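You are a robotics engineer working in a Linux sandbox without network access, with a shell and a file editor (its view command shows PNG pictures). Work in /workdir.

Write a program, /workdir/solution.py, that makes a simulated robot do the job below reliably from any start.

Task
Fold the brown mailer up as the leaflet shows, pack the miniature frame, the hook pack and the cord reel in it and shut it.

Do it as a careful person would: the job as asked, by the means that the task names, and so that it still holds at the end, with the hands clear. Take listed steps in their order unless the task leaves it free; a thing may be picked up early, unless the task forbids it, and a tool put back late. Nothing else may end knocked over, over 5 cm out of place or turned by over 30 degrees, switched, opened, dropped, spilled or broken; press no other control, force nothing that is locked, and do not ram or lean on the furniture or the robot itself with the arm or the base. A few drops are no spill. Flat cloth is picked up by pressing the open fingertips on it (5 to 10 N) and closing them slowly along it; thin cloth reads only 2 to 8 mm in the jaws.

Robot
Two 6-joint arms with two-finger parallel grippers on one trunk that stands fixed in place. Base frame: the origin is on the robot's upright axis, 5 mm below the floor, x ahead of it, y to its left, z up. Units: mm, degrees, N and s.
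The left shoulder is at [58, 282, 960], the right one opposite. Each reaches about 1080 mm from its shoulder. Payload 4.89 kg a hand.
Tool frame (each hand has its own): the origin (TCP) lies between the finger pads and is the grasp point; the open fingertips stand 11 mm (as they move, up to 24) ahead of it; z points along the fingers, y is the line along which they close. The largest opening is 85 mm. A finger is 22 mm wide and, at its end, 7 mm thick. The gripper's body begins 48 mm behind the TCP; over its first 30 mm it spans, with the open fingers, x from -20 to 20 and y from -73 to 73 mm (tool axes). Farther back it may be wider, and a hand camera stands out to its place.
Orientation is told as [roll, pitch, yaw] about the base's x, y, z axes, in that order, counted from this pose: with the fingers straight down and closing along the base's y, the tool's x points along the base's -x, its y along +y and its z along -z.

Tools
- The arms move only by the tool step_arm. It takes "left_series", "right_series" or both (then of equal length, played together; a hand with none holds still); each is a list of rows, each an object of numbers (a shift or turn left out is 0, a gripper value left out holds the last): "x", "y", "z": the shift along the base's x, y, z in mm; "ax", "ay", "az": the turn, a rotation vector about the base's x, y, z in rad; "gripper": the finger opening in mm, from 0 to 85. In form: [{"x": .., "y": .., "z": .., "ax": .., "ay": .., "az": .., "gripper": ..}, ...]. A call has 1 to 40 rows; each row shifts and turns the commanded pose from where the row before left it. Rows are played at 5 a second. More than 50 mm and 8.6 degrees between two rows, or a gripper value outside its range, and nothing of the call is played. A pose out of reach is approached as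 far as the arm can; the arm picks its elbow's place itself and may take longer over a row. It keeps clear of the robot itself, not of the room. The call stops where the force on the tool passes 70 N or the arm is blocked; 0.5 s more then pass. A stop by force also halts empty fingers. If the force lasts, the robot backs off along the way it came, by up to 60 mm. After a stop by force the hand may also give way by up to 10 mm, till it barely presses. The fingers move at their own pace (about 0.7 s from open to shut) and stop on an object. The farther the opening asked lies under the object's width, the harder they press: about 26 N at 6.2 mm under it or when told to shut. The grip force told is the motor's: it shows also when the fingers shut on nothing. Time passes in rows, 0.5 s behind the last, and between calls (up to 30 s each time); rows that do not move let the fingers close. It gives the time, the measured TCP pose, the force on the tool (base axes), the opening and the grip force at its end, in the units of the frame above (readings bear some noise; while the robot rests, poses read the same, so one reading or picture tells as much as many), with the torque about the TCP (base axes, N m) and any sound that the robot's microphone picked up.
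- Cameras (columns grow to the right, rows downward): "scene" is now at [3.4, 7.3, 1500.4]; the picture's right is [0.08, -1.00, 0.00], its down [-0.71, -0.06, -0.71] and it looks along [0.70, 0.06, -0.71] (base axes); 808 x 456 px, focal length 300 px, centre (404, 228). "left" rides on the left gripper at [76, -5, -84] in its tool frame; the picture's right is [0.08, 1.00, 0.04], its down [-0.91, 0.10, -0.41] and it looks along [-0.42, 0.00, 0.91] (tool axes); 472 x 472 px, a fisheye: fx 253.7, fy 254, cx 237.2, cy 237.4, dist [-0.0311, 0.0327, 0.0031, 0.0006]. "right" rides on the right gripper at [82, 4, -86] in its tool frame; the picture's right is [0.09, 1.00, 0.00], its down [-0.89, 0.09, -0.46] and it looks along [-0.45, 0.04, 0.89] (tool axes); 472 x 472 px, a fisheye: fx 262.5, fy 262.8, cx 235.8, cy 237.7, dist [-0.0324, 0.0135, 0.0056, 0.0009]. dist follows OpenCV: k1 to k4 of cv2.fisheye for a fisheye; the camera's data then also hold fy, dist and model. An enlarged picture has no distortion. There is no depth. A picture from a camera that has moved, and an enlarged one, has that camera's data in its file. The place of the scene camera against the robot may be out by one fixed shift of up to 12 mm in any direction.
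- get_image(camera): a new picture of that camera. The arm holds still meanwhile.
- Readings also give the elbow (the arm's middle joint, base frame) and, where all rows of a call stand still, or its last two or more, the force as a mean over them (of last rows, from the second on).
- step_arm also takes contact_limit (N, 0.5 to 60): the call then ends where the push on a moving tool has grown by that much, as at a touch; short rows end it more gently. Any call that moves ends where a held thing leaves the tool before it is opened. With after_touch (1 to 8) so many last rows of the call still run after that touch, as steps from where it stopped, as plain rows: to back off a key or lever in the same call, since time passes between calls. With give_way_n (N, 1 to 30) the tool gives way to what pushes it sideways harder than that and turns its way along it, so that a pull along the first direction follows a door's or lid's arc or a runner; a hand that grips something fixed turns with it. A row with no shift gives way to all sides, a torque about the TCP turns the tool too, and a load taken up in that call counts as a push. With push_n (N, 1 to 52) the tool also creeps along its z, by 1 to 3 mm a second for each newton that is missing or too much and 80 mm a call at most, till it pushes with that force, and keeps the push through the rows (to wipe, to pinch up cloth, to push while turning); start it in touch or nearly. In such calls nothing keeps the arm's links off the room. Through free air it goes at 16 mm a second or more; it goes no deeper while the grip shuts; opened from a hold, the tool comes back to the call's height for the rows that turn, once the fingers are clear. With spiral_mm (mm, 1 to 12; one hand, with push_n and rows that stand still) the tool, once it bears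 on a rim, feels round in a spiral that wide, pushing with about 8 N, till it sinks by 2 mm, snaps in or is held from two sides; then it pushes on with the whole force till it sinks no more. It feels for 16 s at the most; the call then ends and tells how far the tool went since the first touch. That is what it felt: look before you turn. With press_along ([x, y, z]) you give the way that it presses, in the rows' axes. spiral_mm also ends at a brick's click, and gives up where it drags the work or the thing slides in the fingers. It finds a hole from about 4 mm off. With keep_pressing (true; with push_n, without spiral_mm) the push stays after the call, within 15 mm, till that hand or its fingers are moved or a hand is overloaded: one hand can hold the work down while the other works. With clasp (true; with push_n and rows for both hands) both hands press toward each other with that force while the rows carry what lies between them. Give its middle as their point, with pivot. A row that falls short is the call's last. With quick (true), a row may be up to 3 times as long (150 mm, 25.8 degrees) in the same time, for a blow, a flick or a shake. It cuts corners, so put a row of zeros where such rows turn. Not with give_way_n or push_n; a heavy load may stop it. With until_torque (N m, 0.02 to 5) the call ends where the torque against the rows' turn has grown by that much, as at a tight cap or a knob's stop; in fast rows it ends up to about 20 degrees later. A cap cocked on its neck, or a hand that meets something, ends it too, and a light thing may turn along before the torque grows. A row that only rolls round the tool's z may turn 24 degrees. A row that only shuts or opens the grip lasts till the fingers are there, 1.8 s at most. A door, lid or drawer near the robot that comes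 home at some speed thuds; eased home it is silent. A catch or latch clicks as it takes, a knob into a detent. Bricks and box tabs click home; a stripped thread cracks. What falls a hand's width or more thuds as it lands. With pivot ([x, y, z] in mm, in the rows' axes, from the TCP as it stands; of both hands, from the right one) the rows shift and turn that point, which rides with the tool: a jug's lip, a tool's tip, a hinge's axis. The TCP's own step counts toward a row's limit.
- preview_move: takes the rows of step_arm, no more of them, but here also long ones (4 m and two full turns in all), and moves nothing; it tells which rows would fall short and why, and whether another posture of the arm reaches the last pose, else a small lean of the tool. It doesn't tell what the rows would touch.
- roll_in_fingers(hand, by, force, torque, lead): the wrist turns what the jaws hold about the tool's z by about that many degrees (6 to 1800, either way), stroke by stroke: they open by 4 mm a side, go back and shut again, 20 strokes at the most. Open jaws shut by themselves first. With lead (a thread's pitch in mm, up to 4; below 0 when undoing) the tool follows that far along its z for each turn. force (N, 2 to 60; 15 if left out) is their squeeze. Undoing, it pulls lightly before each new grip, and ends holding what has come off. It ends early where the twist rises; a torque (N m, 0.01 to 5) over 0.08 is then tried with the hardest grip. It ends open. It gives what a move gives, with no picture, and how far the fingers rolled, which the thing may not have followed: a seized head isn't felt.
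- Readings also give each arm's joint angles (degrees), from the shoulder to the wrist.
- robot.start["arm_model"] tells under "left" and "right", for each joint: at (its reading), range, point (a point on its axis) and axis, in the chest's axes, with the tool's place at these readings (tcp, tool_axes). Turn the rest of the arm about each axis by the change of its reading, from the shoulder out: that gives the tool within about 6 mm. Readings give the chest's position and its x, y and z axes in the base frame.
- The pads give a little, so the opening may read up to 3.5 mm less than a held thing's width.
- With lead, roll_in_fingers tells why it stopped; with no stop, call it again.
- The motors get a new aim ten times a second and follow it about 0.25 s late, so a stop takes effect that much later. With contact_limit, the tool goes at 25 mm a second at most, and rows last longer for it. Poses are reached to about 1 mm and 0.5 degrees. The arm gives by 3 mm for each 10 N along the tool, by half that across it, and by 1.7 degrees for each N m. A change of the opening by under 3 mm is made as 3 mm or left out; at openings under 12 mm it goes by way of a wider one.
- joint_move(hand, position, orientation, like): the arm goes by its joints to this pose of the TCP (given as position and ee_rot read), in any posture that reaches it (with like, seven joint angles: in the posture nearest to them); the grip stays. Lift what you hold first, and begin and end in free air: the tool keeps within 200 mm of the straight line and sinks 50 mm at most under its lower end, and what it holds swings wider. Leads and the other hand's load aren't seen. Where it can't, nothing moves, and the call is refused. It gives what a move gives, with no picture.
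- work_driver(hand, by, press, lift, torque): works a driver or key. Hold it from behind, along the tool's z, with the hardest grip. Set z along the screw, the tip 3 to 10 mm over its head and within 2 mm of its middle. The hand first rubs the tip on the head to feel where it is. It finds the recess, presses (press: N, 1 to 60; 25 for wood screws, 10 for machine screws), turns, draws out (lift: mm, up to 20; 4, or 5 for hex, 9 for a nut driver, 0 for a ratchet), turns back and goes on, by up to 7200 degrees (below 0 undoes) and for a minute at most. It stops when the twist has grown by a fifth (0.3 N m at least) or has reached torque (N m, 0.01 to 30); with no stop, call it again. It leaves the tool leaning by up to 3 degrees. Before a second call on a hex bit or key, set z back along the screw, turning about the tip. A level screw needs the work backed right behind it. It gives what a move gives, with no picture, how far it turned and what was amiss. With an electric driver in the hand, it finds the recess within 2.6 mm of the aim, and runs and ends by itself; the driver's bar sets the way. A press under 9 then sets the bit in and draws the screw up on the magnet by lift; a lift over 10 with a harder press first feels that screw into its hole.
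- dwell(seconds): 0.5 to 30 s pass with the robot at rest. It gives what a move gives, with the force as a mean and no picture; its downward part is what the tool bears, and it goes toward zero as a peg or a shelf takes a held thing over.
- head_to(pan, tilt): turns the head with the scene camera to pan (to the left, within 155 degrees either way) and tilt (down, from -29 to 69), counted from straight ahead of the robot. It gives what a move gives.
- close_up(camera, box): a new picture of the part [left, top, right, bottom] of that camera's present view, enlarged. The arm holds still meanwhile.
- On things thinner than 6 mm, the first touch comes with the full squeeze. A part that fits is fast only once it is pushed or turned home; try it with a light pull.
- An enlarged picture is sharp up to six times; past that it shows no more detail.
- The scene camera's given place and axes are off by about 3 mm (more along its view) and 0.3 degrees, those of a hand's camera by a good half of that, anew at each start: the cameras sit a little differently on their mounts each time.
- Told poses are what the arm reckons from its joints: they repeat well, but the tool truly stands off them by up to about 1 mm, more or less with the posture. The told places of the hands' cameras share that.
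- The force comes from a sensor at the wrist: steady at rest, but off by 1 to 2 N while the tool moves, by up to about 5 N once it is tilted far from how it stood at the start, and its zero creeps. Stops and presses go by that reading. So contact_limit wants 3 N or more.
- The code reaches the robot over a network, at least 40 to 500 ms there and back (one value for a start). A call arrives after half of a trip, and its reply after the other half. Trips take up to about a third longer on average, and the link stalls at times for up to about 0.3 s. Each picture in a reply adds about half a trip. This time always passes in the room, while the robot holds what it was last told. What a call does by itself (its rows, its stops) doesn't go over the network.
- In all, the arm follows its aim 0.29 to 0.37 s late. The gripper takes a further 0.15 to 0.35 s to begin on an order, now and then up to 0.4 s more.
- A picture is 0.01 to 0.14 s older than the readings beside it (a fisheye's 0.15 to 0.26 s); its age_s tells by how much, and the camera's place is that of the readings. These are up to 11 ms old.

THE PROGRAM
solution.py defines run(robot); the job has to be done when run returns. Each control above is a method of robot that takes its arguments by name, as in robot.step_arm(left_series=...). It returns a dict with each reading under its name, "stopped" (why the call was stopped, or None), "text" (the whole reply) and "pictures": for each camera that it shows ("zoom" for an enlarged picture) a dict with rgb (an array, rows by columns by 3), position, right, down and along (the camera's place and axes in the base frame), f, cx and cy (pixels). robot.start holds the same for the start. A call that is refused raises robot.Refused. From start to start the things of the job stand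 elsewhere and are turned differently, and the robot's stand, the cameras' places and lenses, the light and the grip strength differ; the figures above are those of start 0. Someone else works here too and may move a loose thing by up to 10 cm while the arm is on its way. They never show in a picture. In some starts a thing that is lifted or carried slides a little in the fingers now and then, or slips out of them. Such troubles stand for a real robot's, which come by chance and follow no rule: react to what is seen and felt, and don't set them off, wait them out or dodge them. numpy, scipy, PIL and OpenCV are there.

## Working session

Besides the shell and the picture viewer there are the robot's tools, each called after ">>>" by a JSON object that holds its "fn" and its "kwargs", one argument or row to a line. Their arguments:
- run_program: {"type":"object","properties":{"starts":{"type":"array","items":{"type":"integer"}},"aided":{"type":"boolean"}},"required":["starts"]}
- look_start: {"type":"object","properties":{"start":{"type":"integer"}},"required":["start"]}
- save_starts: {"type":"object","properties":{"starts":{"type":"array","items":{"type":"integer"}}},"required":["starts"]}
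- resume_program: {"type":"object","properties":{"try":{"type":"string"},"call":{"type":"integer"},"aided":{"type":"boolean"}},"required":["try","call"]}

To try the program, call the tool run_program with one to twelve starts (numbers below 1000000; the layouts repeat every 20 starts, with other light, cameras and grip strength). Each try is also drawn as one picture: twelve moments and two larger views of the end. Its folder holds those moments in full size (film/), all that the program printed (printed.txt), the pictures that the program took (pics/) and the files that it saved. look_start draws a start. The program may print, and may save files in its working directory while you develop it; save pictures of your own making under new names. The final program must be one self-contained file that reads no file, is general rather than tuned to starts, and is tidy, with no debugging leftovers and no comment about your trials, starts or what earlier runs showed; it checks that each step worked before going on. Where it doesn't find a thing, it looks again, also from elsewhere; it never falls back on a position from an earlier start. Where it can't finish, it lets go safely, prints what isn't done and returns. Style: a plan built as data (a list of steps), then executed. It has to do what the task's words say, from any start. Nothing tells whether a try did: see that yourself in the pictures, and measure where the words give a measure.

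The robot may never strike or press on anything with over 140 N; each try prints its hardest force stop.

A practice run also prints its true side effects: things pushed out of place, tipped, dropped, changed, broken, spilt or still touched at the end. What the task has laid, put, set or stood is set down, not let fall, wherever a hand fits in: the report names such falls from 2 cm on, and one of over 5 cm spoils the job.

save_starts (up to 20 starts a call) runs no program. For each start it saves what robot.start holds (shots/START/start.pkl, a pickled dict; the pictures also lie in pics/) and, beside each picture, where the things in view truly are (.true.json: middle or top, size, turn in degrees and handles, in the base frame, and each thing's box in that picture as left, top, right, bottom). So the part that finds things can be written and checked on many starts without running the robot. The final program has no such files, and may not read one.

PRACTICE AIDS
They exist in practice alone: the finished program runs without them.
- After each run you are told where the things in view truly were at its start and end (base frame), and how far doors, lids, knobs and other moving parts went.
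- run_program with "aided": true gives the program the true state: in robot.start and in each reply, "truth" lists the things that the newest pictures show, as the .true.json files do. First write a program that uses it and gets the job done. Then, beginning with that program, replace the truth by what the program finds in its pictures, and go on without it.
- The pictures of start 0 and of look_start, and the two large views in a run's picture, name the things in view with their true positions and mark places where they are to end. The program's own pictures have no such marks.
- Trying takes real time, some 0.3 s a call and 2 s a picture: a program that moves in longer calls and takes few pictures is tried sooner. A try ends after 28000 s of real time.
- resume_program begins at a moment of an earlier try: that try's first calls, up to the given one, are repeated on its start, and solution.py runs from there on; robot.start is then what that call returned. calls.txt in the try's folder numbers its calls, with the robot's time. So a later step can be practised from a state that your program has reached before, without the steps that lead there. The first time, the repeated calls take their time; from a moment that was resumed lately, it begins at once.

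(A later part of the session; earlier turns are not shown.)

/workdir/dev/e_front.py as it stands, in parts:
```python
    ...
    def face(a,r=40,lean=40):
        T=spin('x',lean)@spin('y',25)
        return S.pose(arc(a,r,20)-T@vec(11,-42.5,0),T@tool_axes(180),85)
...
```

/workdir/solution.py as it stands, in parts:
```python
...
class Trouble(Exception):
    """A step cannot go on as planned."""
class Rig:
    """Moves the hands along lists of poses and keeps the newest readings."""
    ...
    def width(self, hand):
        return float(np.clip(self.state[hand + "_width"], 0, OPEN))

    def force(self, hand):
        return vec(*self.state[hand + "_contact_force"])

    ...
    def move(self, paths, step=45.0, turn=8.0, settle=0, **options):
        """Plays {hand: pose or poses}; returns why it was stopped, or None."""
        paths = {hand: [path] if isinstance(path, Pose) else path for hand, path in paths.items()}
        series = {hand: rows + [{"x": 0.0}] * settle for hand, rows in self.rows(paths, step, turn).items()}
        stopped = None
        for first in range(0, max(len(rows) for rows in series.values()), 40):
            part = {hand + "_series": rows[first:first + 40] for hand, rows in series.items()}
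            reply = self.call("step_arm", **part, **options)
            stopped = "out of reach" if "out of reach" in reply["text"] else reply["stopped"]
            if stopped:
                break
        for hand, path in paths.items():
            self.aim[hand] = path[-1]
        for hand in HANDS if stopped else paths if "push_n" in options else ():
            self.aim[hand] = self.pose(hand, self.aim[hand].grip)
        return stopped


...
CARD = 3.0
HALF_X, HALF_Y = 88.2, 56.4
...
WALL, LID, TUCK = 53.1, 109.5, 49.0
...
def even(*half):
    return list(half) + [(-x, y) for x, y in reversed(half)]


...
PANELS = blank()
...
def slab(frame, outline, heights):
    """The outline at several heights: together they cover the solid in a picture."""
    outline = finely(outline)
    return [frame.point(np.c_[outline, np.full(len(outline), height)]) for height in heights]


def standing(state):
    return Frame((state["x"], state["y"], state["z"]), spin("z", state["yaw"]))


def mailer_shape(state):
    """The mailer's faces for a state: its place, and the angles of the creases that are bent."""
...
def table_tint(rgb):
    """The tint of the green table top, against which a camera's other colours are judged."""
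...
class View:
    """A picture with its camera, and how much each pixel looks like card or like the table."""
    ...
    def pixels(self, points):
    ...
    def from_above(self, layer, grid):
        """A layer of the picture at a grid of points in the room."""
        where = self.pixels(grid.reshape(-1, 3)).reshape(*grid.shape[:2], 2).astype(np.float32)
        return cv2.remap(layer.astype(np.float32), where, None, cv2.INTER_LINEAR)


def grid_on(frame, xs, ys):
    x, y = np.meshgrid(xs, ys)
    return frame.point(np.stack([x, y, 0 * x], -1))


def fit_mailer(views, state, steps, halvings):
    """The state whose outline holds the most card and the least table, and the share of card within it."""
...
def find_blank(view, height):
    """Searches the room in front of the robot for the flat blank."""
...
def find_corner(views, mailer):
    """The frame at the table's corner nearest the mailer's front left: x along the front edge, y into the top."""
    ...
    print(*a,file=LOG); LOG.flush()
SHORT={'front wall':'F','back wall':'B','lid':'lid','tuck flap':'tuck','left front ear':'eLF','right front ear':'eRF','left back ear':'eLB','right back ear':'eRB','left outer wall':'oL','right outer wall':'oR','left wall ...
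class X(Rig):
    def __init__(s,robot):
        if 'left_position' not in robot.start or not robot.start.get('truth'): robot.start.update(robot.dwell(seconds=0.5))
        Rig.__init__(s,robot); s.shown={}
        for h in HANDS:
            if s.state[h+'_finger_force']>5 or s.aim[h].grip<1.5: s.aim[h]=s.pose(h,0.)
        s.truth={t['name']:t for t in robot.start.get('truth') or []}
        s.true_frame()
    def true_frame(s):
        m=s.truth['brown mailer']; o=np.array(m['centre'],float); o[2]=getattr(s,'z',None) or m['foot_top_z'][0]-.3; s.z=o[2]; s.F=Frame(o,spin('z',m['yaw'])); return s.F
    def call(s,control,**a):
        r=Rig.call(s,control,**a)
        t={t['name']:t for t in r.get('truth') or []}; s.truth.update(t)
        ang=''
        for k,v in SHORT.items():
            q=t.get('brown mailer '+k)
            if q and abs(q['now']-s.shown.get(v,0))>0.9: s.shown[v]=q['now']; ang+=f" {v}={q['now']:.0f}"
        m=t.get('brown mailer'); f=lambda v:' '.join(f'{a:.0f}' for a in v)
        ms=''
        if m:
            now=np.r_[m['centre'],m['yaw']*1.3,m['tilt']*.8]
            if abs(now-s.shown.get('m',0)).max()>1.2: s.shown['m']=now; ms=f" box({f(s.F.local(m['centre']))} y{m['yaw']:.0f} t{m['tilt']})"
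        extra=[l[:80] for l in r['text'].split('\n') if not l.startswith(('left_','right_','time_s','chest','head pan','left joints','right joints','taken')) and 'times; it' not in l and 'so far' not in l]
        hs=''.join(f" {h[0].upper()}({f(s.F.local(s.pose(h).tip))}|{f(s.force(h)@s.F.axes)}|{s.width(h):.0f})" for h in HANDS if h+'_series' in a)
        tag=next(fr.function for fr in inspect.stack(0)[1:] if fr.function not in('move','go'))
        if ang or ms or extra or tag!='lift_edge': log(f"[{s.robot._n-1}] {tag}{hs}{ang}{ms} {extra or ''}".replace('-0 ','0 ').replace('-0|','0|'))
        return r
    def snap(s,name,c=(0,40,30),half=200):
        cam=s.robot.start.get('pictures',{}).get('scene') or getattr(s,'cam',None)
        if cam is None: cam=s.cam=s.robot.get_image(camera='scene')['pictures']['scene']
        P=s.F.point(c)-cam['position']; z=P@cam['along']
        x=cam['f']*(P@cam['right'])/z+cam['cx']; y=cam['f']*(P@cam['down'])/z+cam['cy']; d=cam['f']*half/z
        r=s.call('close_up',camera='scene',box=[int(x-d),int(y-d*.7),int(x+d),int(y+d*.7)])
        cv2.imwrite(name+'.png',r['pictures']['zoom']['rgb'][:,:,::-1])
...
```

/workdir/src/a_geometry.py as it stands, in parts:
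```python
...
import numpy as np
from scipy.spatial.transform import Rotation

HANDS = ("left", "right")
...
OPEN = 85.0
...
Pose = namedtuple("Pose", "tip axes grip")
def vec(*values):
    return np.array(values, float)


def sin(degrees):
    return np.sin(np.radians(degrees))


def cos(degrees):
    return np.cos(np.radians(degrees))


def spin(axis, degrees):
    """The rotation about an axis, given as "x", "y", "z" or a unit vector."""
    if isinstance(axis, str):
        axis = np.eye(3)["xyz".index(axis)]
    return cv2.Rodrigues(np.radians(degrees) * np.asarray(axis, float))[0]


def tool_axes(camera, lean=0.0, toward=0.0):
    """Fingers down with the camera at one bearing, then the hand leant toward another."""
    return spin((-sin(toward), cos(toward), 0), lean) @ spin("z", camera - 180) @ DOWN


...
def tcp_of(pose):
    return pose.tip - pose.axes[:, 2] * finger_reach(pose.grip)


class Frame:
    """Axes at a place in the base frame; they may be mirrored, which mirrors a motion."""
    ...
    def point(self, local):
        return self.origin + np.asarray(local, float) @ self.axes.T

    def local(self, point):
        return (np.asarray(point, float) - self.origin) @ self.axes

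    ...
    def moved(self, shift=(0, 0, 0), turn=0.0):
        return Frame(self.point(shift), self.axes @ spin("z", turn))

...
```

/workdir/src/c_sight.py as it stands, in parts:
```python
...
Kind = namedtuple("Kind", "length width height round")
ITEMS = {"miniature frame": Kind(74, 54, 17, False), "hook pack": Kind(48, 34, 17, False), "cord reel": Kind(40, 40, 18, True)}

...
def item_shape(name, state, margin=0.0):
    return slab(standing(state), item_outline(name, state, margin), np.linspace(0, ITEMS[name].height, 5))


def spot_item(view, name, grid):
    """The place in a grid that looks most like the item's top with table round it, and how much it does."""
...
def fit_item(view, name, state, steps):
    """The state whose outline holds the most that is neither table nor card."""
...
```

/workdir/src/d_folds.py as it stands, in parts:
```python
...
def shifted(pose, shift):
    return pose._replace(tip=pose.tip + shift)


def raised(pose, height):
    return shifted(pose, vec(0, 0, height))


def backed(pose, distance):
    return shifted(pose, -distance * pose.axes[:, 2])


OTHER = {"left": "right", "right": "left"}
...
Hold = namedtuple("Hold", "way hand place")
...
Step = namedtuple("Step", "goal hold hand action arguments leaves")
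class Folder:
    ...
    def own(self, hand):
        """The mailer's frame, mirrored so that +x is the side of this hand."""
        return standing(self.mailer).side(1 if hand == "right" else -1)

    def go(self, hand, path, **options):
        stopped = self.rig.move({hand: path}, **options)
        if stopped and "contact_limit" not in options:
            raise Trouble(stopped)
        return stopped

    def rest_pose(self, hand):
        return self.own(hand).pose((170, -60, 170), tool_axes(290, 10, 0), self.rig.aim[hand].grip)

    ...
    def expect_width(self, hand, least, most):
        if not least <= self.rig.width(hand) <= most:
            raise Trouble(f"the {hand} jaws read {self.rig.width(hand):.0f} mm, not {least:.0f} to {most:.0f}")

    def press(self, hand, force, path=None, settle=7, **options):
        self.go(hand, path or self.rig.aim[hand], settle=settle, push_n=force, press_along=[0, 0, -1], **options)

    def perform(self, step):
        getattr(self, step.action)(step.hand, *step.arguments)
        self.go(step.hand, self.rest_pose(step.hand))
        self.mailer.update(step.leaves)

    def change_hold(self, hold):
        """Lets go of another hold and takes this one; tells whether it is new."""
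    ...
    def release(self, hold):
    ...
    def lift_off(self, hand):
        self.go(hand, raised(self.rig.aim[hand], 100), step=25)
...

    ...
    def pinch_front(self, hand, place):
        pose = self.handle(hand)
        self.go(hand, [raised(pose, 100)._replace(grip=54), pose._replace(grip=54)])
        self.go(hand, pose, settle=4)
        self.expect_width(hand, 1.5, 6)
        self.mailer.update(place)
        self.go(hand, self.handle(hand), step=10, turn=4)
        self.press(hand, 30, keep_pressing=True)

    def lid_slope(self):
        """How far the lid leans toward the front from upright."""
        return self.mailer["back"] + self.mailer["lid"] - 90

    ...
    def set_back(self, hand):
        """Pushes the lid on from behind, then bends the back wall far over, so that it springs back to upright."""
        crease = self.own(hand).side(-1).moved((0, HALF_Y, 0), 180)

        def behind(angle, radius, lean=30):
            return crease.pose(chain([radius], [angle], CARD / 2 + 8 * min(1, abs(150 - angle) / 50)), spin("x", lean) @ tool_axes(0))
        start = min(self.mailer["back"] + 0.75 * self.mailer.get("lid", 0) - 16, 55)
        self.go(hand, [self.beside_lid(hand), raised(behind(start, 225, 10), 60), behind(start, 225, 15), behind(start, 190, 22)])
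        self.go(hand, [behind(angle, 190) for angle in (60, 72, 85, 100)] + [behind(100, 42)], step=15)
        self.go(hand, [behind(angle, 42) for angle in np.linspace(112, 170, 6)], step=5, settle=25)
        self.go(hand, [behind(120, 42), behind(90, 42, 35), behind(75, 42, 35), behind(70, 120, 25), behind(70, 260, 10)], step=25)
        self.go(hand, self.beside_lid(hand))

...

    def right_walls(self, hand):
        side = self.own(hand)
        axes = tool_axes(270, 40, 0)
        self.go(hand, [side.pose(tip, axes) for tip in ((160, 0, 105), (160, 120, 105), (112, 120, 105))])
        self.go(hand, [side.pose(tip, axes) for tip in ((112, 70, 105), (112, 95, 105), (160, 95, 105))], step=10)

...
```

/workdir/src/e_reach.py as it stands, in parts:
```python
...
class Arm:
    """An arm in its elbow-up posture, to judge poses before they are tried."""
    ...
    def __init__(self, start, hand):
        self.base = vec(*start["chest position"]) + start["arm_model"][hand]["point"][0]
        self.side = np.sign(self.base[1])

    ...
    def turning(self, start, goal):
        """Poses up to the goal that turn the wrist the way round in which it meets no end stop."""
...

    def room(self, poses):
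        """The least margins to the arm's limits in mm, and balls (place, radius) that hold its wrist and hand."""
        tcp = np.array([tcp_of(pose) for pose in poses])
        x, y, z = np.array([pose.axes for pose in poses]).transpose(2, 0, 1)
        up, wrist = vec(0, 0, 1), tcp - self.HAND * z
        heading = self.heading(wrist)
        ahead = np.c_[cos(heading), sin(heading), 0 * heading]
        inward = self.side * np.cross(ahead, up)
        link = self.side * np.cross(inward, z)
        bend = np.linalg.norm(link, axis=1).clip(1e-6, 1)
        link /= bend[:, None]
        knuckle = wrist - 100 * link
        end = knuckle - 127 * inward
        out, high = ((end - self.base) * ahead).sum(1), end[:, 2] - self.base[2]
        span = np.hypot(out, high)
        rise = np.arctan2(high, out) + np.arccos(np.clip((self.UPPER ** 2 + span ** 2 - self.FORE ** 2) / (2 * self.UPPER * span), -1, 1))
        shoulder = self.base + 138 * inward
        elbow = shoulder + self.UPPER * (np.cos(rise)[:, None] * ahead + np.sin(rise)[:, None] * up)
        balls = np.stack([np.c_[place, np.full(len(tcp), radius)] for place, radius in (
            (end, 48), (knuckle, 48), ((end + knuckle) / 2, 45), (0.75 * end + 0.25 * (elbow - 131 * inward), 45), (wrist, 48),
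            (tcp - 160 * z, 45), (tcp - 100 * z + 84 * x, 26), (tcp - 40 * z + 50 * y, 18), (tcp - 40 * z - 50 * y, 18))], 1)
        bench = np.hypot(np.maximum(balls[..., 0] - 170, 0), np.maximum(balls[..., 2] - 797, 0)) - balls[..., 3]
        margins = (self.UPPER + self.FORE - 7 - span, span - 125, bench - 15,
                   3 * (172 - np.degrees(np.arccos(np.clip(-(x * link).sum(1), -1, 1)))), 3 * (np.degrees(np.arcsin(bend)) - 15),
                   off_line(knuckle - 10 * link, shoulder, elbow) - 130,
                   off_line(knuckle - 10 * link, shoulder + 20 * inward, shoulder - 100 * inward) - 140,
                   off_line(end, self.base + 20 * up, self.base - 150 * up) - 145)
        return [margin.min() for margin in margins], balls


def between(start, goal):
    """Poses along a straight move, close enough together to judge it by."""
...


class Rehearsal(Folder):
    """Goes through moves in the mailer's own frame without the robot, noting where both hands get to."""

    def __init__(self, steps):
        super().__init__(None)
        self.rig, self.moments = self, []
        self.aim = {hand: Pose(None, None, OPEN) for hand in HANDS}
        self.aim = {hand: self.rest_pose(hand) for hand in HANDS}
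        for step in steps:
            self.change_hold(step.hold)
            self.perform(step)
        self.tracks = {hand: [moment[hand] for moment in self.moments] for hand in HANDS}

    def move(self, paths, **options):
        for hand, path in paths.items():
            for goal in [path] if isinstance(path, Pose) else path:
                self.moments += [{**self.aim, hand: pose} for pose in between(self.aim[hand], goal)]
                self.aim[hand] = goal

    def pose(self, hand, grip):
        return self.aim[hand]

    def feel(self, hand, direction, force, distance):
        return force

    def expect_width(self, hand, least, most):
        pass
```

```bash
cd /workdir && python3 - <<'E'
s=open('src/e_reach.py').read()
s=s.replace('''    def room(self, poses):''','''    def room(self, tcp, axes):''').replace('''        tcp = np.array([tcp_of(pose) for pose in poses])
        x, y, z = np.array([pose.axes for pose in poses]).transpose(2, 0, 1)
''','''        x, y, z = axes.transpose(2, 0, 1)
''').replace('''class Rehearsal(''','''def track(poses):
    return np.array([tcp_of(pose) for pose in poses]), np.array([pose.axes for pose in poses])


def risk(margins):
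    """Grows quickly as any of the margins, in mm, shrinks to nothing."""
    return np.exp(-np.maximum(margins, -300) / 15).sum()


class Rehearsal(''').replace("{hand: [moment[hand] for moment in self.moments] for hand in HANDS}","{hand: track([moment[hand] for moment in self.moments]) for hand in HANDS}")
s+='''

class Desk:
    """The table top, the big things that stand on it and the two arms."""
    CELL, BORDER = 5.0, 300.0

    def __init__(self, start, view, corner):
        self.arms = {hand: Arm(start, hand) for hand in HANDS}
        self.corner = standing(corner)
        marks = np.arange(-self.BORDER, 1000, self.CELL)
        taken = view.from_above(1 - view.table - view.card, grid_on(self.corner, marks, marks)) > 0.6
        taken = np.uint8(taken & (np.minimum.outer(marks, marks) > 15))
        big = cv2.morphologyEx(taken, cv2.MORPH_OPEN, cv2.getStructuringElement(cv2.MORPH_ELLIPSE, (19, 19)))
        big = cv2.dilate(big, np.ones((7, 7))) & taken
        self.gaps = self.CELL * (cv2.distanceTransform(1 - big, cv2.DIST_L2, 5) - cv2.distanceTransform(big, cv2.DIST_L2, 5))

    def inside(self, points):
        """How far the points all lie within the table's edges."""
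        return self.corner.local(points)[..., :2].min()

    def clearance(self, balls):
        """A margin to what stands on the table; heights are not known, so it counts by half and more so higher up."""
        places = self.corner.local(balls[..., :3])
        column, row = ((places[..., :2] + self.BORDER) / self.CELL).round().astype(int).clip(0, len(self.gaps) - 1).T
        return 10 + (self.gaps[row, column].T + 0.25 * np.maximum(places[..., 2] - 60, 0) - balls[..., 3]).min() / 2

    def margins(self, tracks, points=None):
        """The margins that both hands' tracks leave to the arms' limits, each other, the room and these points."""
        margins, wrists = [], []
        for hand in HANDS:
            limits, balls = self.arms[hand].room(*tracks[hand])
            margins += limits + [self.clearance(balls)]
            if points is not None:
                margins.append((cKDTree(points).query(balls[..., :3])[0] - balls[..., 3])[:, :7].min())
            wrists.append(balls[:, :6])
        left, right = wrists[0][:, :, None], wrists[1][:, None]
        return margins + [(np.linalg.norm((left - right)[..., :3], axis=-1) - (left + right)[..., 3]).min()]
'''
open('src/e_reach.py','w').write(s)
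s=open('src/a_geometry.py').read().replace("from scipy.spatial.transform","from scipy.spatial import cKDTree\nfrom scipy.spatial.transform"); open('src/a_geometry.py','w').write(s)
E
cat > src/f_plan.py <<'E'


def back_steps(hand, place):
    hold = Hold("press_floor_front", OTHER[hand], place)
    return [Step("lift the back wall", hold, hand, "raise_back", (), {"back": 55, "lid": 7}),
            Step("set the back wall upright", hold, hand, "set_back", (),
                 {"back": 88, "lid": -20, "left back ear": -37, "right back ear": -37})]


def front_steps(hand, place):
    return [Step("fold the front wall up", Hold("press_floor_side", OTHER[hand], place), hand, "raise_front", (), {"front": 76})]


def ear_steps(hand, place):
    hold = Hold("pinch_front", OTHER[hand], place)
    return [Step(f"fold the {hand} {end} ear in", hold, hand, "fold_ear", (sign,), {f"{hand} {end} ear": 94})
            for end, sign in (("front", -1), ("back", 1))]


def side_steps(hand, place):
    hold = Hold("pinch_front", OTHER[hand], place)
    return [Step(f"fold the {hand} outer wall up", hold, hand, "raise_side", (), {f"{hand} outer": 48}),
            Step(f"lock the {hand} inner wall", hold, hand, "roll_side", (), {f"{hand} {wall}": 90 for wall in ("outer", "top", "inner")})]


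def tray_steps(hand, place):
    square = Step("square the back wall", Hold("pinch_front", OTHER[hand], place), hand, "square_back", (), {"back": 90})
    return ear_steps(OTHER[hand], place) + ear_steps(hand, place) + [square] + side_steps(hand, place) + side_steps(OTHER[hand], place)


def packing_steps():
    return [Step(f"pack the {name}", None, None, "pack", (name,), {}) for name in ITEMS]


def lid_steps(hand):
    hold = Hold("press_side", OTHER[hand], None)
    return [Step(f"fold the {side} wing in", Hold("pinch_lid", OTHER[side], None), side, "fold_wing", (), {f"{side} wing": 95})
            for side in (hand, OTHER[hand])] + [
        Step("fold the tuck in", hold, hand, "fold_tuck", (), {"tuck": 62, "lid": -31}),
        Step("shut the lid", hold, hand, "shut_lid", (), {"lid": 90, "tuck": 90})]


def place_of(frame):
    return dict(x=frame.origin[0], y=frame.origin[1], yaw=np.degrees(np.arctan2(frame.axes[1, 0], frame.axes[0, 0])))


def best_place(desk, items, steps_for, source, places):
    """The working hand and the place for the mailer that leave these steps the most room, for the least sliding."""
    def detour(frame):
        place, start = place_of(frame), place_of(source)
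        margins = [100.0]
        for share in (0.35, 0.7, 1.0):
            passing = standing({"z": 0, **{key: start[key] + share * (place[key] - start[key]) for key in place}})
            margins += [(abs(passing.local((item["x"], item["y"], 0))[:2] - (0, 10)) - (205, 70)).max() - item["length"] / 2
                        for item in items.values()]
        return risk(margins) / 4 + np.linalg.norm(frame.origin - source.origin) / 1500 + abs(place["yaw"] - start["yaw"]) / 1000

    options = []
    for hand in HANDS:
        tracks = Rehearsal(steps_for(hand, dict(x=0, y=0, yaw=0))).tracks
        for frame in places:
            placed = {side: (frame.point(tcp), frame.axes @ axes) for side, (tcp, axes) in tracks.items()}
            options.append((risk(desk.margins(placed)) + detour(frame), hand, place_of(frame)))
    if not options:
        raise Trouble("the table has no room to fold the mailer")
    return min(options, key=lambda option: option[0])[1:]


def make_plan(desk, mailer, items):
    """The list of steps. The front wall is lifted from below, so it has to jut over the table's edge for that."""
    start = standing(mailer)
    inward = desk.corner.axes[:, 1] @ start.axes
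    jutting = []
    for across in range(-100, 61, 20):
        lip = max(desk.corner.local(start.point((across + side, -HALF_Y - WALL, 0)))[1] for side in (-37, 37))
        jutting += [start.moved((across, -(lip + jut) / inward[1], 0)) for jut in (25, 38)]
    jutting = [frame for frame in jutting if desk.inside(frame.point(even((60, 20, 0))[:0] + [(-70, 15, 0), (70, 15, 0)])) > 20]
    front = best_place(desk, items, front_steps, start, jutting)
    at_edge = standing({**mailer, **front[1]})
    drawn = [frame for frame in (start.moved((0, -draw, 0)) for draw in range(0, 160, 10)) if desk.inside(frame.origin) > 45]
    back = best_place(desk, {}, back_steps, at_edge, drawn)
    turned = [Frame(at_edge.origin + desk.corner.axes @ vec(along, deep, 0), desk.corner.axes @ spin("z", turn))
              for along in range(-140, 81, 30) for deep in range(30, 141, 25) for turn in range(-50, 41, 10)]
    turned = [frame for frame in turned if desk.inside(np.vstack(slab(frame, PANELS[0].outline, [0]))) > 20]
    tray = best_place(desk, items, lambda hand, place: tray_steps("left", place) + lid_steps(hand), at_edge, turned)
    return back_steps(*back) + front_steps(*front) + tray_steps("left", tray[1]) + packing_steps() + lid_steps(tray[0])
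E
sed -i 's/frame.point(even((60, 20, 0))\[:0\] + \[(-70, 15, 0), (70, 15, 0)\])/frame.point([(-70, 15, 0), (70, 15, 0)])/' src/f_plan.py
sed -i 's/def right_walls/def square_back/; s/return self.mailer\["back"\] + self.mailer\["lid"\] - 90/return self.mailer["back"] + self.mailer.get("lid", -20) - 90/; s/        self.mailer.update(place)$/        self.mailer.update(place, front=90)/' src/d_folds.py
cat > src/g_job.py <<'E'


TRIES = 3
CARRY_HEIGHT = 105.0
POSE_STEPS = dict(x=4, y=4, yaw=2)

# How an item is taken: the hand, the camera's bearing from the item's length, and the lean toward the camera.
Grasp = namedtuple("Grasp", "hand turn lean")


class Job(Folder):
    """Looks, packs, and carries the steps out with their checks."""

    def __init__(self, rig):
        super().__init__(rig)
        self.tints, self.items, self.slots, self.desk = {}, {}, {}, None

    def view(self, camera):
        picture = self.rig.call("get_image", camera=camera)["pictures"][camera]
        if camera not in self.tints:
            self.tints[camera] = table_tint(np.asarray(picture["rgb"]))
        return View(picture, self.tints[camera])

    def close_view(self, overview):
        """The scene camera's enlarged picture of the table round the mailer."""
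        corners = overview.pixels(standing(self.mailer).point([(400 * cos(angle), 130 + 330 * sin(angle), 0) for angle in range(0, 360, 30)]))
        box = np.clip([corners.min(0), corners.max(0)], 0, overview.rgb.shape[1::-1]).astype(int).ravel().tolist()
        return View(self.rig.call("close_up", camera="scene", box=box)["pictures"]["zoom"], self.tints["scene"])

    def park_pose(self, hand):
        arm = Arm(self.rig.robot.start, hand)
        return Pose(arm.base + (320, -40 * arm.side, 110), tool_axes(180), self.rig.aim[hand].grip)

    def gather(self, *working):
        """Brings the working hands to the mailer and the others out of the way."""
        stopped = self.rig.move({hand: self.rest_pose(hand) if hand in working else self.park_pose(hand) for hand in HANDS})
        if stopped:
            raise Trouble(stopped)

    def overviews(self):
        """The scene camera's view as it is, then with the head turned other ways."""
        yield self.view("scene")
        for pan, tilt in ((0, 55), (-30, 50), (30, 50), (0, 45)):
            self.rig.call("head_to", pan=pan, tilt=tilt)
            yield self.view("scene")

    def survey(self):
        """Finds the blank, the items, the table's edges and what stands on it, and feels for the table's height."""
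        self.gather()
        for overview in self.overviews():
            self.mailer, match = find_blank(overview, 740)
            if match > 0.8:
                break
        else:
            raise Trouble("the flat mailer is nowhere to be seen")
        close = self.close_view(overview)
        self.gather(*HANDS)
        views = [self.view(hand) for hand in HANDS]
        self.mailer, _ = fit_mailer(views, self.mailer, dict(x=8, y=8, z=8, yaw=2), 4)
        above = self.own("left").pose((10, 0, CARD + 9), tool_axes(290))
        self.go("left", [raised(above, 80), above])
        self.press("left", 5, settle=10)
        self.mailer["z"] = self.rig.aim["left"].tip[2] - CARD
        self.lift_off("left")
        self.gather(*HANDS)
        self.mailer, _ = fit_mailer(views, self.mailer, POSE_STEPS, 4)
        self.desk = Desk(self.rig.robot.start, overview, find_corner(views, self.mailer))
        spotted = {name: self.spot(close, name, standing(self.mailer).point((0, 130, 0)), 420) for name in ITEMS}
        self.items = {name: item for name, item in spotted.items() if item}

    def locate(self, creases=()):
        """Fits the mailer's place and these creases to both hands' pictures; searches round if it has been moved."""
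        views = [self.view(hand) for hand in HANDS]
        steps = {**POSE_STEPS, **{crease: 8 for crease in creases}}
        self.mailer, match = fit_mailer(views, self.mailer, steps, 4)
        return views

    def spot(self, view, name, centre, radius):
        """The item's state if it shows within that radius, else None."""
        marks = np.arange(-radius - 60, radius + 61, 2.5)
        item, likeness = spot_item(view, name, grid_on(Frame((*centre[:2], self.mailer["z"]), np.eye(3)), marks, marks))
        return item if likeness > 0.12 else None

    def seek(self, name):
        """Looks for an item with the scene camera, then from above with each hand."""
        centre = standing(self.mailer).point((0, 130, 0))
        self.gather()
        item = self.spot(self.close_view(self.view("scene")), name, centre, 450)
        for hand in () if item else HANDS:
            self.gather(hand)
            self.go(hand, self.own(hand).pose((150, 110, 270), tool_axes(290)))
            item = self.spot(self.view(hand), name, centre, 450)
            self.gather(hand)
            if item:
                break
        if not item:
            raise Trouble(f"the {name} is nowhere to be seen")
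        return item

    def in_box(self, item):
        return (abs(standing(self.mailer).local(standing(item).origin)[:2]) < (70, 45)).all()

    def slot(self, name, item):
        """Where an item is set down: the frame in the middle, the others to its right, the farther off one behind."""
        if name == "miniature frame":
            return vec(-6, 4)
        if not self.slots:
            far = max(("hook pack", "cord reel"), key=lambda other: self.items.get(other, item)["x"])
            self.slots = {other: other == far for other in ITEMS}
        length = item["width" if ITEMS[name].round else "length"]
        return vec(44 - item["width"] / 2, 50 - length / 2 if self.slots[name] else length / 2 - 45)

    def route(self, name, item, grasp):
        """The poses that carry an item, from the grip on the table to the one in the box."""
        box, lean = standing(self.mailer), grasp.lean
        height, bearing, camera = 4 + 11 * abs(sin(lean)), item["yaw"] + grasp.turn, 270 if lean > 0 else 90
        grip = Pose(standing(item).point((0, 0, height)), tool_axes(bearing, lean, bearing), item["width"] - 9)
        across, deep, _ = box.local(grip.tip)
        aside = np.copysign(max(abs(across), 185), across)
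        corners = [(across, deep), (aside, min(deep, 170)), (np.copysign(185, across), min(deep, 40))]
        way = [grip._replace(tip=box.point((*corner, CARRY_HEIGHT))) for corner in corners]
        down = box.pose((*self.slot(name, item), CARD + height), tool_axes(camera, lean, camera), grip.grip)
        over = shifted(raised(down, 85), -20 * box.axes[:, 1])
        return [grip] + way + self.desk.arms[grasp.hand].turning(way[-1], over) + [raised(down, 50), down]

    def choose_grasp(self, name, item):
        """The grasp whose route leaves the most room."""
        points = np.vstack([face.mean(0) + share * (face - face.mean(0)) for face in mailer_shape(self.mailer) for share in (0.4, 1)])
        others = [np.vstack(item_shape(other, state)) for other, state in self.items.items() if other != name]

        def danger(grasp):
            route = self.route(name, item, grasp)
            route = [backed(route[0], 90)] + route
            tracks = {grasp.hand: track([pose for leg in zip(route, route[1:]) for pose in between(*leg)]),
                      OTHER[grasp.hand]: track([self.park_pose(OTHER[grasp.hand])])}
            fingers = [route[1].tip + side * (item["width"] / 2 + 14) * route[1].axes[:, 1] for side in (-1, 1)]
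            wall = self.slot(name, item)[1] + HALF_Y - (11 + 47 * abs(sin(grasp.lean))) / cos(grasp.lean)
            near = cKDTree(np.vstack([points] + others)).query(fingers)[0].min() - 12
            return risk(self.desk.margins(tracks, points) + [8 * wall, 3 * near]) + abs(grasp.lean) / 200
        return min((Grasp(hand, turn, lean) for hand in HANDS for turn in range(0, 360, 20 if ITEMS[name].round else 180)
                    for lean in (8, 15, 22, 30, -8, -15, -22, -30, -38)), key=danger)

    def approach(self, name):
        """Brings a hand over the item and looks at it from there, anew if it has been moved; returns the grasp."""
        for _ in range(4):
            known = self.items[name]
            grasp = self.choose_grasp(name, known)
            self.gather(grasp.hand)
            self.locate()
            route = [pose._replace(grip=OPEN) for pose in self.route(name, known, grasp)]
            way = self.desk.arms[grasp.hand].turning(self.rest_pose(grasp.hand), route[3]) + [route[2]]
            self.go(grasp.hand, way + [backed(route[0], 90)])
            view = self.view(grasp.hand)
            item = self.spot(view, name, route[0].tip, 130)
            if item:
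                item["yaw"] = known["yaw"] + (item["yaw"] - known["yaw"] + 90) % 180 - 90
                sizes = dict(width=2) if ITEMS[name].round else dict(yaw=4, length=2, width=2)
                self.items[name] = item = fit_item(view, name, item, dict(x=2, y=2, **sizes))
                if np.hypot(item["x"] - known["x"], item["y"] - known["y"]) < 30 and abs(item["yaw"] - known["yaw"]) < 20:
                    return grasp
            self.go(grasp.hand, way[::-1] + [self.rest_pose(grasp.hand)])
            if not item:
                break
        raise Trouble(f"the {name} is not where it was seen")

    def pack(self, name):
        if name not in self.items:
            self.items[name] = self.seek(name)
        if self.in_box(self.items[name]):
            return
        try:
            grasp = self.approach(name)
            route = self.route(name, self.items[name], grasp)
        finally:
            item = self.items.pop(name)
        hand, wide = grasp.hand, route[0]._replace(grip=min(item["width"] + 22, OPEN))
        self.go(hand, backed(wide, 32))
        if self.go(hand, wide, contact_limit=8):
            raise Trouble(f"the fingers met something on their way round the {name}")
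        self.go(hand, route[0], settle=3)
        self.expect_width(hand, item["width"] - 7, item["width"] + 5)
        item["width"] = self.rig.width(hand) + 1
        route = [pose._replace(grip=route[0].grip) for pose in self.route(name, item, grasp)]
        self.go(hand, route[1:-1], step=25)
        self.expect_width(hand, item["width"] - 4, item["width"] + 4)
        self.go(hand, raised(route[-1], 24), step=10, contact_limit=6)
        self.go(hand, raised(route[-1], -1), step=2, contact_limit=4)
        free = self.rig.aim[hand]._replace(grip=item["width"] + 6)
        self.go(hand, free, settle=3)
        self.go(hand, raised(free, 26), step=10)
        if name == "miniature frame":
            self.push_aside(hand, route[-1], item["width"])
        self.go(hand, [raised(self.rig.aim[hand], 40), backed(route[-1]._replace(grip=self.rig.aim[hand].grip), 120)])
        self.go(hand, self.rig.aim[hand]._replace(grip=OPEN), settle=3)
        packed = self.spot(self.view(hand), name, standing(self.mailer).origin, 60)
        self.go(hand, self.rest_pose(hand))
        if not (packed and self.in_box(packed)):
            raise Trouble(f"the {name} is not seen in the box")

    def push_aside(self, hand, down, width):
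        """Slides what was set down in the middle toward the left wall, where open jaws would not fit."""
        box = standing(self.mailer)
        beside = shifted(down._replace(grip=0), (width / 2 + 14) * box.axes[:, 0])
        pushed = shifted(beside, (width - 58 - box.local(beside.tip)[0]) * box.axes[:, 0])
        self.go(hand, raised(beside, 28), settle=3)
        self.go(hand, [beside, pushed, shifted(pushed, 6 * box.axes[:, 0])], step=6)

    def confirm(self, step):
        """Checks in new pictures that the step has left its crease bent as it should be."""
        crease, angle = next(iter(step.leaves.items()))
        self.locate({crease, "lid"})

    def withdraw(self):
        """Takes both hands off the work."""
        hold = self.held
        for hand in HANDS:
            if not hold or hand != hold.hand:
                self.rig.aim[hand] = pose = self.rig.pose(hand)
                self.rig.move({hand: pose._replace(grip=min(pose.grip + 15, OPEN))}, settle=3)
                self.rig.move({hand: [backed(self.rig.aim[hand], 50), raised(backed(self.rig.aim[hand], 50), 80)]}, step=20)
                self.rig.move({hand: self.rest_pose(hand)})
        if hold:
            self.release(hold)

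    def carry_out(self, step):
        """Tries a step till it has worked; tells whether it has."""
        for _ in range(TRIES):
            try:
                if self.change_hold(step.hold) and step.hold:
                    self.locate({"lid"})
                if step.hand:
                    self.perform(step)
                    self.confirm(step)
                else:
                    getattr(self, step.action)(*step.arguments)
                return True
            except (Trouble, self.rig.robot.Refused) as trouble:
                print(f"Trying to {step.goal}: {trouble}")
                self.withdraw()
        return False
E
cat > dev/xlib.py <<'E'

import pickle,inspect,time
LOG=open('log.txt','w')
def log(*a):
    print(*a,file=LOG); LOG.flush()
SHORT={'front wall':'F','back wall':'B','lid':'lid','tuck flap':'tuck','left front ear':'eLF','right front ear':'eRF','left back ear':'eLB','right back ear':'eRB','left outer wall':'oL','right outer wall':'oR','left wall top':'tL','right wall top':'tR','left inner wall':'iL','right inner wall':'iR','left lid wing':'wL','right lid wing':'wR'}
MINE={k:k.replace(' wall','').replace(' flap','').replace('lid wing','wing') for k in SHORT}
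class X(Rig):
    def __init__(s,robot):
        Rig.__init__(s,robot); s.shown={}
        for h in HANDS:
            if s.state[h+'_finger_force']>5 or s.aim[h].grip<1.5: s.aim[h]=s.pose(h,0.)
        s.truth={t['name']:t for t in robot.start.get('truth') or []}; s.F=Frame((0,0,0),np.eye(3))
        if s.truth: s.true_frame()
    def true_frame(s):
        m=s.truth['brown mailer']; o=np.array(m['centre'],float); o[2]=getattr(s,'z',None) or m['foot_top_z'][0]; s.z=o[2]; s.F=Frame(o,spin('z',m['yaw'])); return s.F
    def true_state(s):
        F=s.true_frame(); return dict(place_of(F),z=s.z,**{v:s.truth['brown mailer '+k]['now'] for k,v in MINE.items() if 'brown mailer '+k in s.truth})
    def call(s,control,**a):
        r=Rig.call(s,control,**a)
        t={t['name']:t for t in r.get('truth') or []}; s.truth.update(t)
        ang=''
        for k,v in SHORT.items():
            q=t.get('brown mailer '+k)
            if q and abs(q['now']-s.shown.get(v,0))>1.9: s.shown[v]=q['now']; ang+=f" {v}={q['now']:.0f}"
        f=lambda v:' '.join(f'{a:.0f}' for a in v); ms=''
        for k in('brown mailer',*ITEMS,'mailer leaflet'):
            m=t.get(k)
            if m and 'yaw' in m:
                now=np.r_[m['centre'],m['yaw']*1.1,m.get('tilt',0)*.8]
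                if k in s.shown and abs(now-s.shown[k]).max()>1.5: s.shown[k]=now; ms+=f" {k.split()[-1]}({f(s.F.local(m['centre']))} y{m['yaw']-place_of(s.F)['yaw']:.0f} t{m.get('tilt')})"
                s.shown.setdefault(k,now)
        extra=[l[:150] for l in r['text'].split('\n') if not l.startswith(('left_','right_','time_s','chest','head pan','left joints','right joints','taken')) and 'times; it' not in l and 'so far' not in l]
        hs=''.join(f" {h[0].upper()}({f(s.F.local(s.pose(h).tip))}|{f(s.force(h)@s.F.axes)}|{s.width(h):.0f})" for h in HANDS if h+'_series' in a)
        tag=next(fr.function for fr in inspect.stack(0)[1:] if fr.function not in('move','go','press'))
        if control=='step_arm' or ang or ms: log(f"[{s.robot._n-1}] {tag}{hs}{ang}{ms} {extra or ''}".replace('-0 ','0 ').replace('-0|','0|'))
        return r
class XJob(Job):
    def view(s,camera):
        v=Job.view(s,camera); s.keep(v,camera); return v
    def close_view(s,o):
        v=Job.close_view(s,o); s.keep(v,'zoom'); return v
    def keep(s,v,camera):
        p=dict(v.picture); p['rgb']=cv2.imencode('.png',v.rgb)[1]
        pickle.dump(dict(picture=p,tint=s.tints.get(camera,s.tints.get('scene')),truth=s.rig.truth,mailer=dict(s.mailer),goal=getattr(s,'goal',''),why=[fr.function for fr in inspect.stack(0)[2:6]],poses={h:tuple(s.rig.pose(h)) for h in HANDS}),open(f'v{s.rig.robot._n-1:03d}_{camera}.pkl','wb'))
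    def report(s,tag,creases=()):
        if not s.rig.truth: s.rig.F=standing(s.mailer); log('  #',tag,{k:round(s.mailer[k],1) for k in('x','y','yaw',*creases)}); return
        t=s.rig.true_state(); e=standing(t).local(standing(s.mailer).origin)
        log('  #',tag,'err',e.round(1),round(s.mailer['yaw']-t['yaw'],1),' '.join(f"{c} {s.mailer.get(c,0):.0f}/{t.get(c,999):.0f}" for c in creases))
        if USE_TRUTH and (abs(e[:2]).max()>USE_TRUTH or any(abs(s.mailer.get(c,0)-t.get(c,s.mailer.get(c,0)))>6 for c in creases)):
            log('  # corrected'); s.mailer.update({k:t[k] for k in(*creases,*(('x','y','yaw') if abs(e[:2]).max()>USE_TRUTH else ())) if k in t})
    def locate(s,creases=()):
        v=Job.locate(s,creases); s.report('locate',creases); return v
    def survey(s):
        Job.survey(s); s.report('survey')
    def spot(s,view,name,centre,radius):
        it=Job.spot(s,view,name,centre,radius); t=s.rig.truth.get(name)
        log('  # spot',name,it and t and (standing(it).origin-t['centre'])[:2].round(),it and (round(it['x']),round(it['y']))); return it
    def choose_grasp(s,name,item):
        g=Job.choose_grasp(s,name,item); log('  #',g); return g
    def approach(s,name):
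        g=Job.approach(s,name); it=s.items[name]; t=s.rig.truth.get(name)
        if t: log('  # fit',name,standing(it).local(t['centre'])[:2].round(1),round((it['yaw']-t['yaw']+90)%180-90),it['length'],it['width'],t['size'])
        return g
    def carry_out(s,step):
        s.goal=step.goal; n=s.rig.robot._n-1; log('==',step.goal,step.hand,'call',n,'t',round(s.rig.state['time_s']))
        pickle.dump(dict(mailer=s.mailer,items=s.items,slots=s.slots,tints=s.tints,held=s.held and tuple(s.held),aim={h:tuple(p) for h,p in s.rig.aim.items()},z=getattr(s.rig,'z',None),gaps=s.desk.gaps,corner=(s.desk.corner.origin,s.desk.corner.axes),
            plan=[(*q[:1],q.hold and tuple(q.hold),*q[2:]) for q in s.plan[s.plan.index(step):]],start={k:s.rig.robot.start[k] for k in('arm_model','chest position')},truth=s.rig.truth),open(f'job{n:03d}.pkl','wb'))
        return Job.carry_out(s,step)
def run(robot):
    t0=time.time()
    if RESUME:
        d=pickle.loads(__import__('zlib').decompress(RESUME)); robot.start.update(robot.dwell(seconds=0.5)); robot.start.update(d['start'])
        x=X(robot); x.z=d['z']; x.truth={**d['truth'],**x.truth} if x.truth else {}; j=XJob(x); j.mailer,j.items,j.slots,j.tints=d['mailer'],d['items'],d['slots'],d['tints']; j.held=d['held'] and Hold(*d['held']); x.aim={h:Pose(*p) for h,p in d['aim'].items()}
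        x.F=standing(j.mailer); x.z=x.z or j.mailer['z']; x.truth and x.true_frame()
        j.desk=Desk.__new__(Desk); j.desk.gaps=d['gaps']; j.desk.corner=Frame(*d['corner']); j.desk.arms={h:Arm(robot.start,h) for h in HANDS}
        j.plan=[Step(q[0],q[1] and Hold(*q[1]),*q[2:]) for q in d['plan']]
    else:
        j=XJob(X(robot)); j.survey(); t1=time.time(); j.plan=make_plan(j.desk,j.mailer,j.items)
        log('plan',round(time.time()-t1),[(q.hand,j.desk.corner.local(standing({**q.hold.place,'z':0}).origin)[:2].round().tolist(),round(q.hold.place['yaw'])) for q in j.plan[1:4]],j.plan[-1].hand)
    for step in j.plan:
        if STOP and STOP in step.goal: break
        if not j.carry_out(step): print('FAILED',step.goal); break
    log('real',round(time.time()-t0))
    if j.rig.truth:
        t=j.rig.true_state(); log('END',{SHORT[k]:round(t[v]) for k,v in MINE.items() if v in t},[(standing(t).local(j.rig.truth[k]['centre']).round().tolist(),j.rig.truth[k].get('tilt')) for k in ITEMS])
E
cat > dev/b.sh <<'E'
#!/bin/bash
# b.sh [truth-threshold] [stop-goal] [resume job.pkl] [tries]
cd /workdir; cat src/[a-g]_*.py dev/xlib.py > solution.py
python3 - "$@" >> solution.py <<'P'
import sys,zlib,pickle,numpy as np
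a=sys.argv[1:]+['']*4
print('USE_TRUTH=',a[0] or 0); print('STOP=',repr(a[1])); print('TRIES=',a[3] or 1)
if a[2]: d=pickle.load(open(a[2],'rb')); d['gaps']=d['gaps'].astype(np.int16); print('RESUME=',repr(zlib.compress(pickle.dumps(d))))
else: print('RESUME=None')
P
E
cat > dev/lib.py <<'E'
import sys,glob,pickle,json,time,os
for f in sorted(glob.glob('/workdir/src/[a-g]_*.py')): exec(compile(open(f).read(),f,'exec'))
def truth(n): return {t['name']:t for f in glob.glob(f'/workdir/shots/{n}/pics/*.true.json') for t in json.load(open(f))['things']}
def load(f):
    d=pickle.load(open(f,'rb')); d['picture']['rgb']=cv2.imdecode(d['picture']['rgb'],1); d['view']=View(d['picture'],d['tint']); return d
E
cat > dev/t_plan.py <<'E'
from lib import *
for n in map(int,sys.argv[1:]):
    T=truth(n); m=T['brown mailer']; S=pickle.load(open(f'/workdir/shots/{n}/start.pkl','rb')); v=View(S['pictures']['scene'],table_tint(S['pictures']['scene']['rgb']))
    z=m['foot_top_z'][0]; s,_=find_blank(v,z); D=Desk(S,v,find_corner([v],s)); t=time.time()
    items={k:dict(x=T[k]['centre'][0],y=T[k]['centre'][1],z=z,yaw=T[k]['yaw'],length=T[k]['size'][0],width=T[k]['size'][1]) for k in ITEMS}
    P=make_plan(D,s,items); out=[]
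    for st in(P[:2],P[2:3],P[3:12]+P[15:]):
        F=standing({**st[0].hold.place,'z':z}); zero=dict(x=0,y=0,yaw=0)
        tr=Rehearsal([q._replace(hold=q.hold._replace(place=zero)) for q in st]).tracks; mg=D.margins({h:(F.point(a),F.axes@b) for h,(a,b) in tr.items()}); i=np.argmin(mg)
        out.append(f"{st[-1].hand[0]} {D.corner.local(F.origin)[:2].round().astype(int)} {place_of(F)['yaw']-place_of(D.corner)['yaw']:.0f} {'lrx'[i//9]}.{'far near bench j6 sing s1 s2 s3 obst'.split()[i%9]} {mg[i]:.0f}")
    t=time.time()-t
    class R: pass
    r=R(); r.start=S; j=Job(Rig(r)); j.desk=D; j.items=items; j.mailer={**s,**P[3].hold.place}
    for q in P[:12]: j.mailer.update(q.leaves)
    for k in ITEMS:
        g=j.choose_grasp(k,items[k]); rt=j.route(k,items[k],g); rt=[backed(rt[0],90)]+rt
        pts=np.vstack([face.mean(0)+sh*(face-face.mean(0)) for face in mailer_shape(j.mailer) for sh in(.4,1)])
        mg=D.margins({g.hand:track([p for l in zip(rt,rt[1:]) for p in between(*l)]),OTHER[g.hand]:track([j.park_pose(OTHER[g.hand])])},pts); i=np.argmin(mg)
        out.append(f"{g.hand[0]}{g.lean} {'lrx'[i//10]}.{'far near bench j6 sing s1 s2 s3 obst box'.split()[i%10]} {mg[i]:.0f}")
    print(n,round(t),D.corner.local(standing(s).origin)[:2].round().astype(int),' | '.join(out),flush=True)
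E
export OMP_NUM_THREADS=1 OPENBLAS_NUM_THREADS=1; cd dev; (python3 t_plan.py 0 1 2 3 4 5 6 7 8 9 > /tmp/a.txt 2>&1 & python3 t_plan.py 10 11 12 13 14 15 16 17 18 19 > /tmp/b.txt 2>&1; wait; cat /tmp/a.txt /tmp/b.txt)
```

```text
0 2 [314 120] l [297  53] -14 l.far 10 | r [302  72] -14 x.far 65 | l [192 127] -30 r.far 39 | l8 l.box 44 | l-38 l.obst -10 | l-15 l.obst 28
1 1 [190 158] l [157  53] -17 l.obst 45 | r [162  69] -17 x.far 65 | l [202 124] -40 r.far 40 | l8 l.box 45 | r8 r.obst 40 | r8 r.box 40
2 1 [185 152] l [145  49] -21 l.obst 52 | r [108  64] -21 x.far 65 | l [148 144] -40 l.obst 52 | l8 l.box 44 | r22 r.obst 2 | r8 r.box 60
3 2 [230 138] l [218  48] -8 l.obst 37 | r [242  79] -8 x.far 65 | l [162 109] -20 l.far 48 | l8 l.obst 39 | r8 r.box 41 | r8 r.box 45
4 2 [255 175] l [280 109] 20 x.far 83 | r [360  65] 20 r.s1 39 | r [310 120] -20 x.far 55 | r8 r.box 44 | r8 r.box 8 | r8 r.obst 21
5 2 [289 163] l [302  54] 7 l.far -9 | r [279  79] 7 x.far 65 | l [139 109] -20 l.far 19 | l8 l.box 44 | l8 l.box 33 | r30 r.box 17
6 1 [225 104] r [224  54] -1 r.obst 30 | r [125  84] -1 r.s2 12 | l [195 114] -10 l.s1 25 | l8 l.box 44 | r8 r.box 41 | r8 r.obst 29
7 1 [280 107] l [288  88] 23 r.obst 39 | r [213  61] 23 r.s1 52 | r [253 116] -30 r.obst 18 | l8 l.box 44 | r8 r.obst 5 | r8 r.obst 12
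8 2 [276 120] r [273  50] -2 r.far 21 | r [334  70] -2 x.far 65 | r [194 100] -10 x.far 31 | l8 l.box 38 | r8 r.box 59 | r8 r.box 40
9 2 [262 132] l [264 122] 11 l.obst 30 | r [334  76] 11 r.s1 41 | r [254 131] -30 r.obst 55 | l8 l.box 45 | r8 r.box 36 | r8 r.obst 32
10 1 [257  99] l [229  45] -27 l.far 8 | l [302  55] -27 r.obst 34 | r [162 110] -20 r.obst 10 | l8 r.obst 37 | l8 r.obst 37 | l8 l.obst 29
11 1 [313 122] l [333  77] 24 l.obst 61 | r [231  61] 24 x.far 65 | l [211 141] -50 r.far 26 | l8 l.obst 28 | l8 l.box 59 | l8 l.obst 27
12 2 [280  74] l [281  54] 2 l.obst 32 | r [240  83] 2 r.obst 57 | r [220 113] -30 r.obst 29 | l8 l.box 44 | r8 r.box 8 | l-15 l.obst 11
13 2 [263 114] r [255  55] -8 r.obst -10 | l [258  79] -8 x.far 65 | r [268 109] -10 r.obst 21 | l8 l.box 44 | l15 l.obst 9 | r-15 r.obst 12
14 1 [240 135] r [213  49] -18 r.far -3 | r [135  68] -18 r.s1 65 | l [145 123] -20 l.obst 55 | l8 l.box 44 | r8 r.box 30 | r8 r.obst 46
15 2 [325 128] l [330  48] 3 l.far 15 | r [389  69] 3 x.far 65 | r [249 124] -30 r.far 28 | l8 l.box 44 | r8 r.obst 45 | r8 r.box 40
16 2 [227 127] l [207  70] -19 l.obst 37 | l [269  66] -19 l.bench 13 | r [129 121] -10 r.obst 22 | r-15 r.box 0 | r8 r.box 41 | r8 r.obst 37
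17 1 [334 176] l [334 176] 28 r.j6 57 | r [339  41] 28 r.obst 64 | r [319 121] -40 x.far 55 | l8 l.box 44 | l-38 l.box 41 | l8 l.box 32
18 1 [190 150] r [148  59] -25 r.obst 63 | l [192  59] -25 x.far 30 | l [142 114] -20 l.far 49 | l8 l.box 44 | r8 r.box 41 | r8 r.box 51
19 2 [268 125] l [272 116] 19 l.obst 47 | r [246  66] 19 x.far 65 | r [166 121] -20 x.far 46 | l8 l.obst 32 | r8 r.box 58 | r8 r.box 40
```

```bash
cd /workdir && dev/b.sh 3 && cat > dev/l.sh <<'E'
#!/bin/bash
# l.sh N [tail]: summary of the last N runs
cd /workdir; for d in $(ls -d runs/* | tail -${1:-1}); do echo "##### $d"; grep -E "^plan|^==|#|stopped|reach|^END|^real" $d/log.txt | grep -v "as much as was" | sed -E 's/  # (locate )?//; s/ +/ /g; s/\[ /[/' | awk '{printf "%s%s", (/^(==|END|real|plan|\[)/?"\n":" | "), $0}' | cut -c1-260; echo; cat $d/printed.txt | cut -c1-300; done
E
```

```text
(no output)
```

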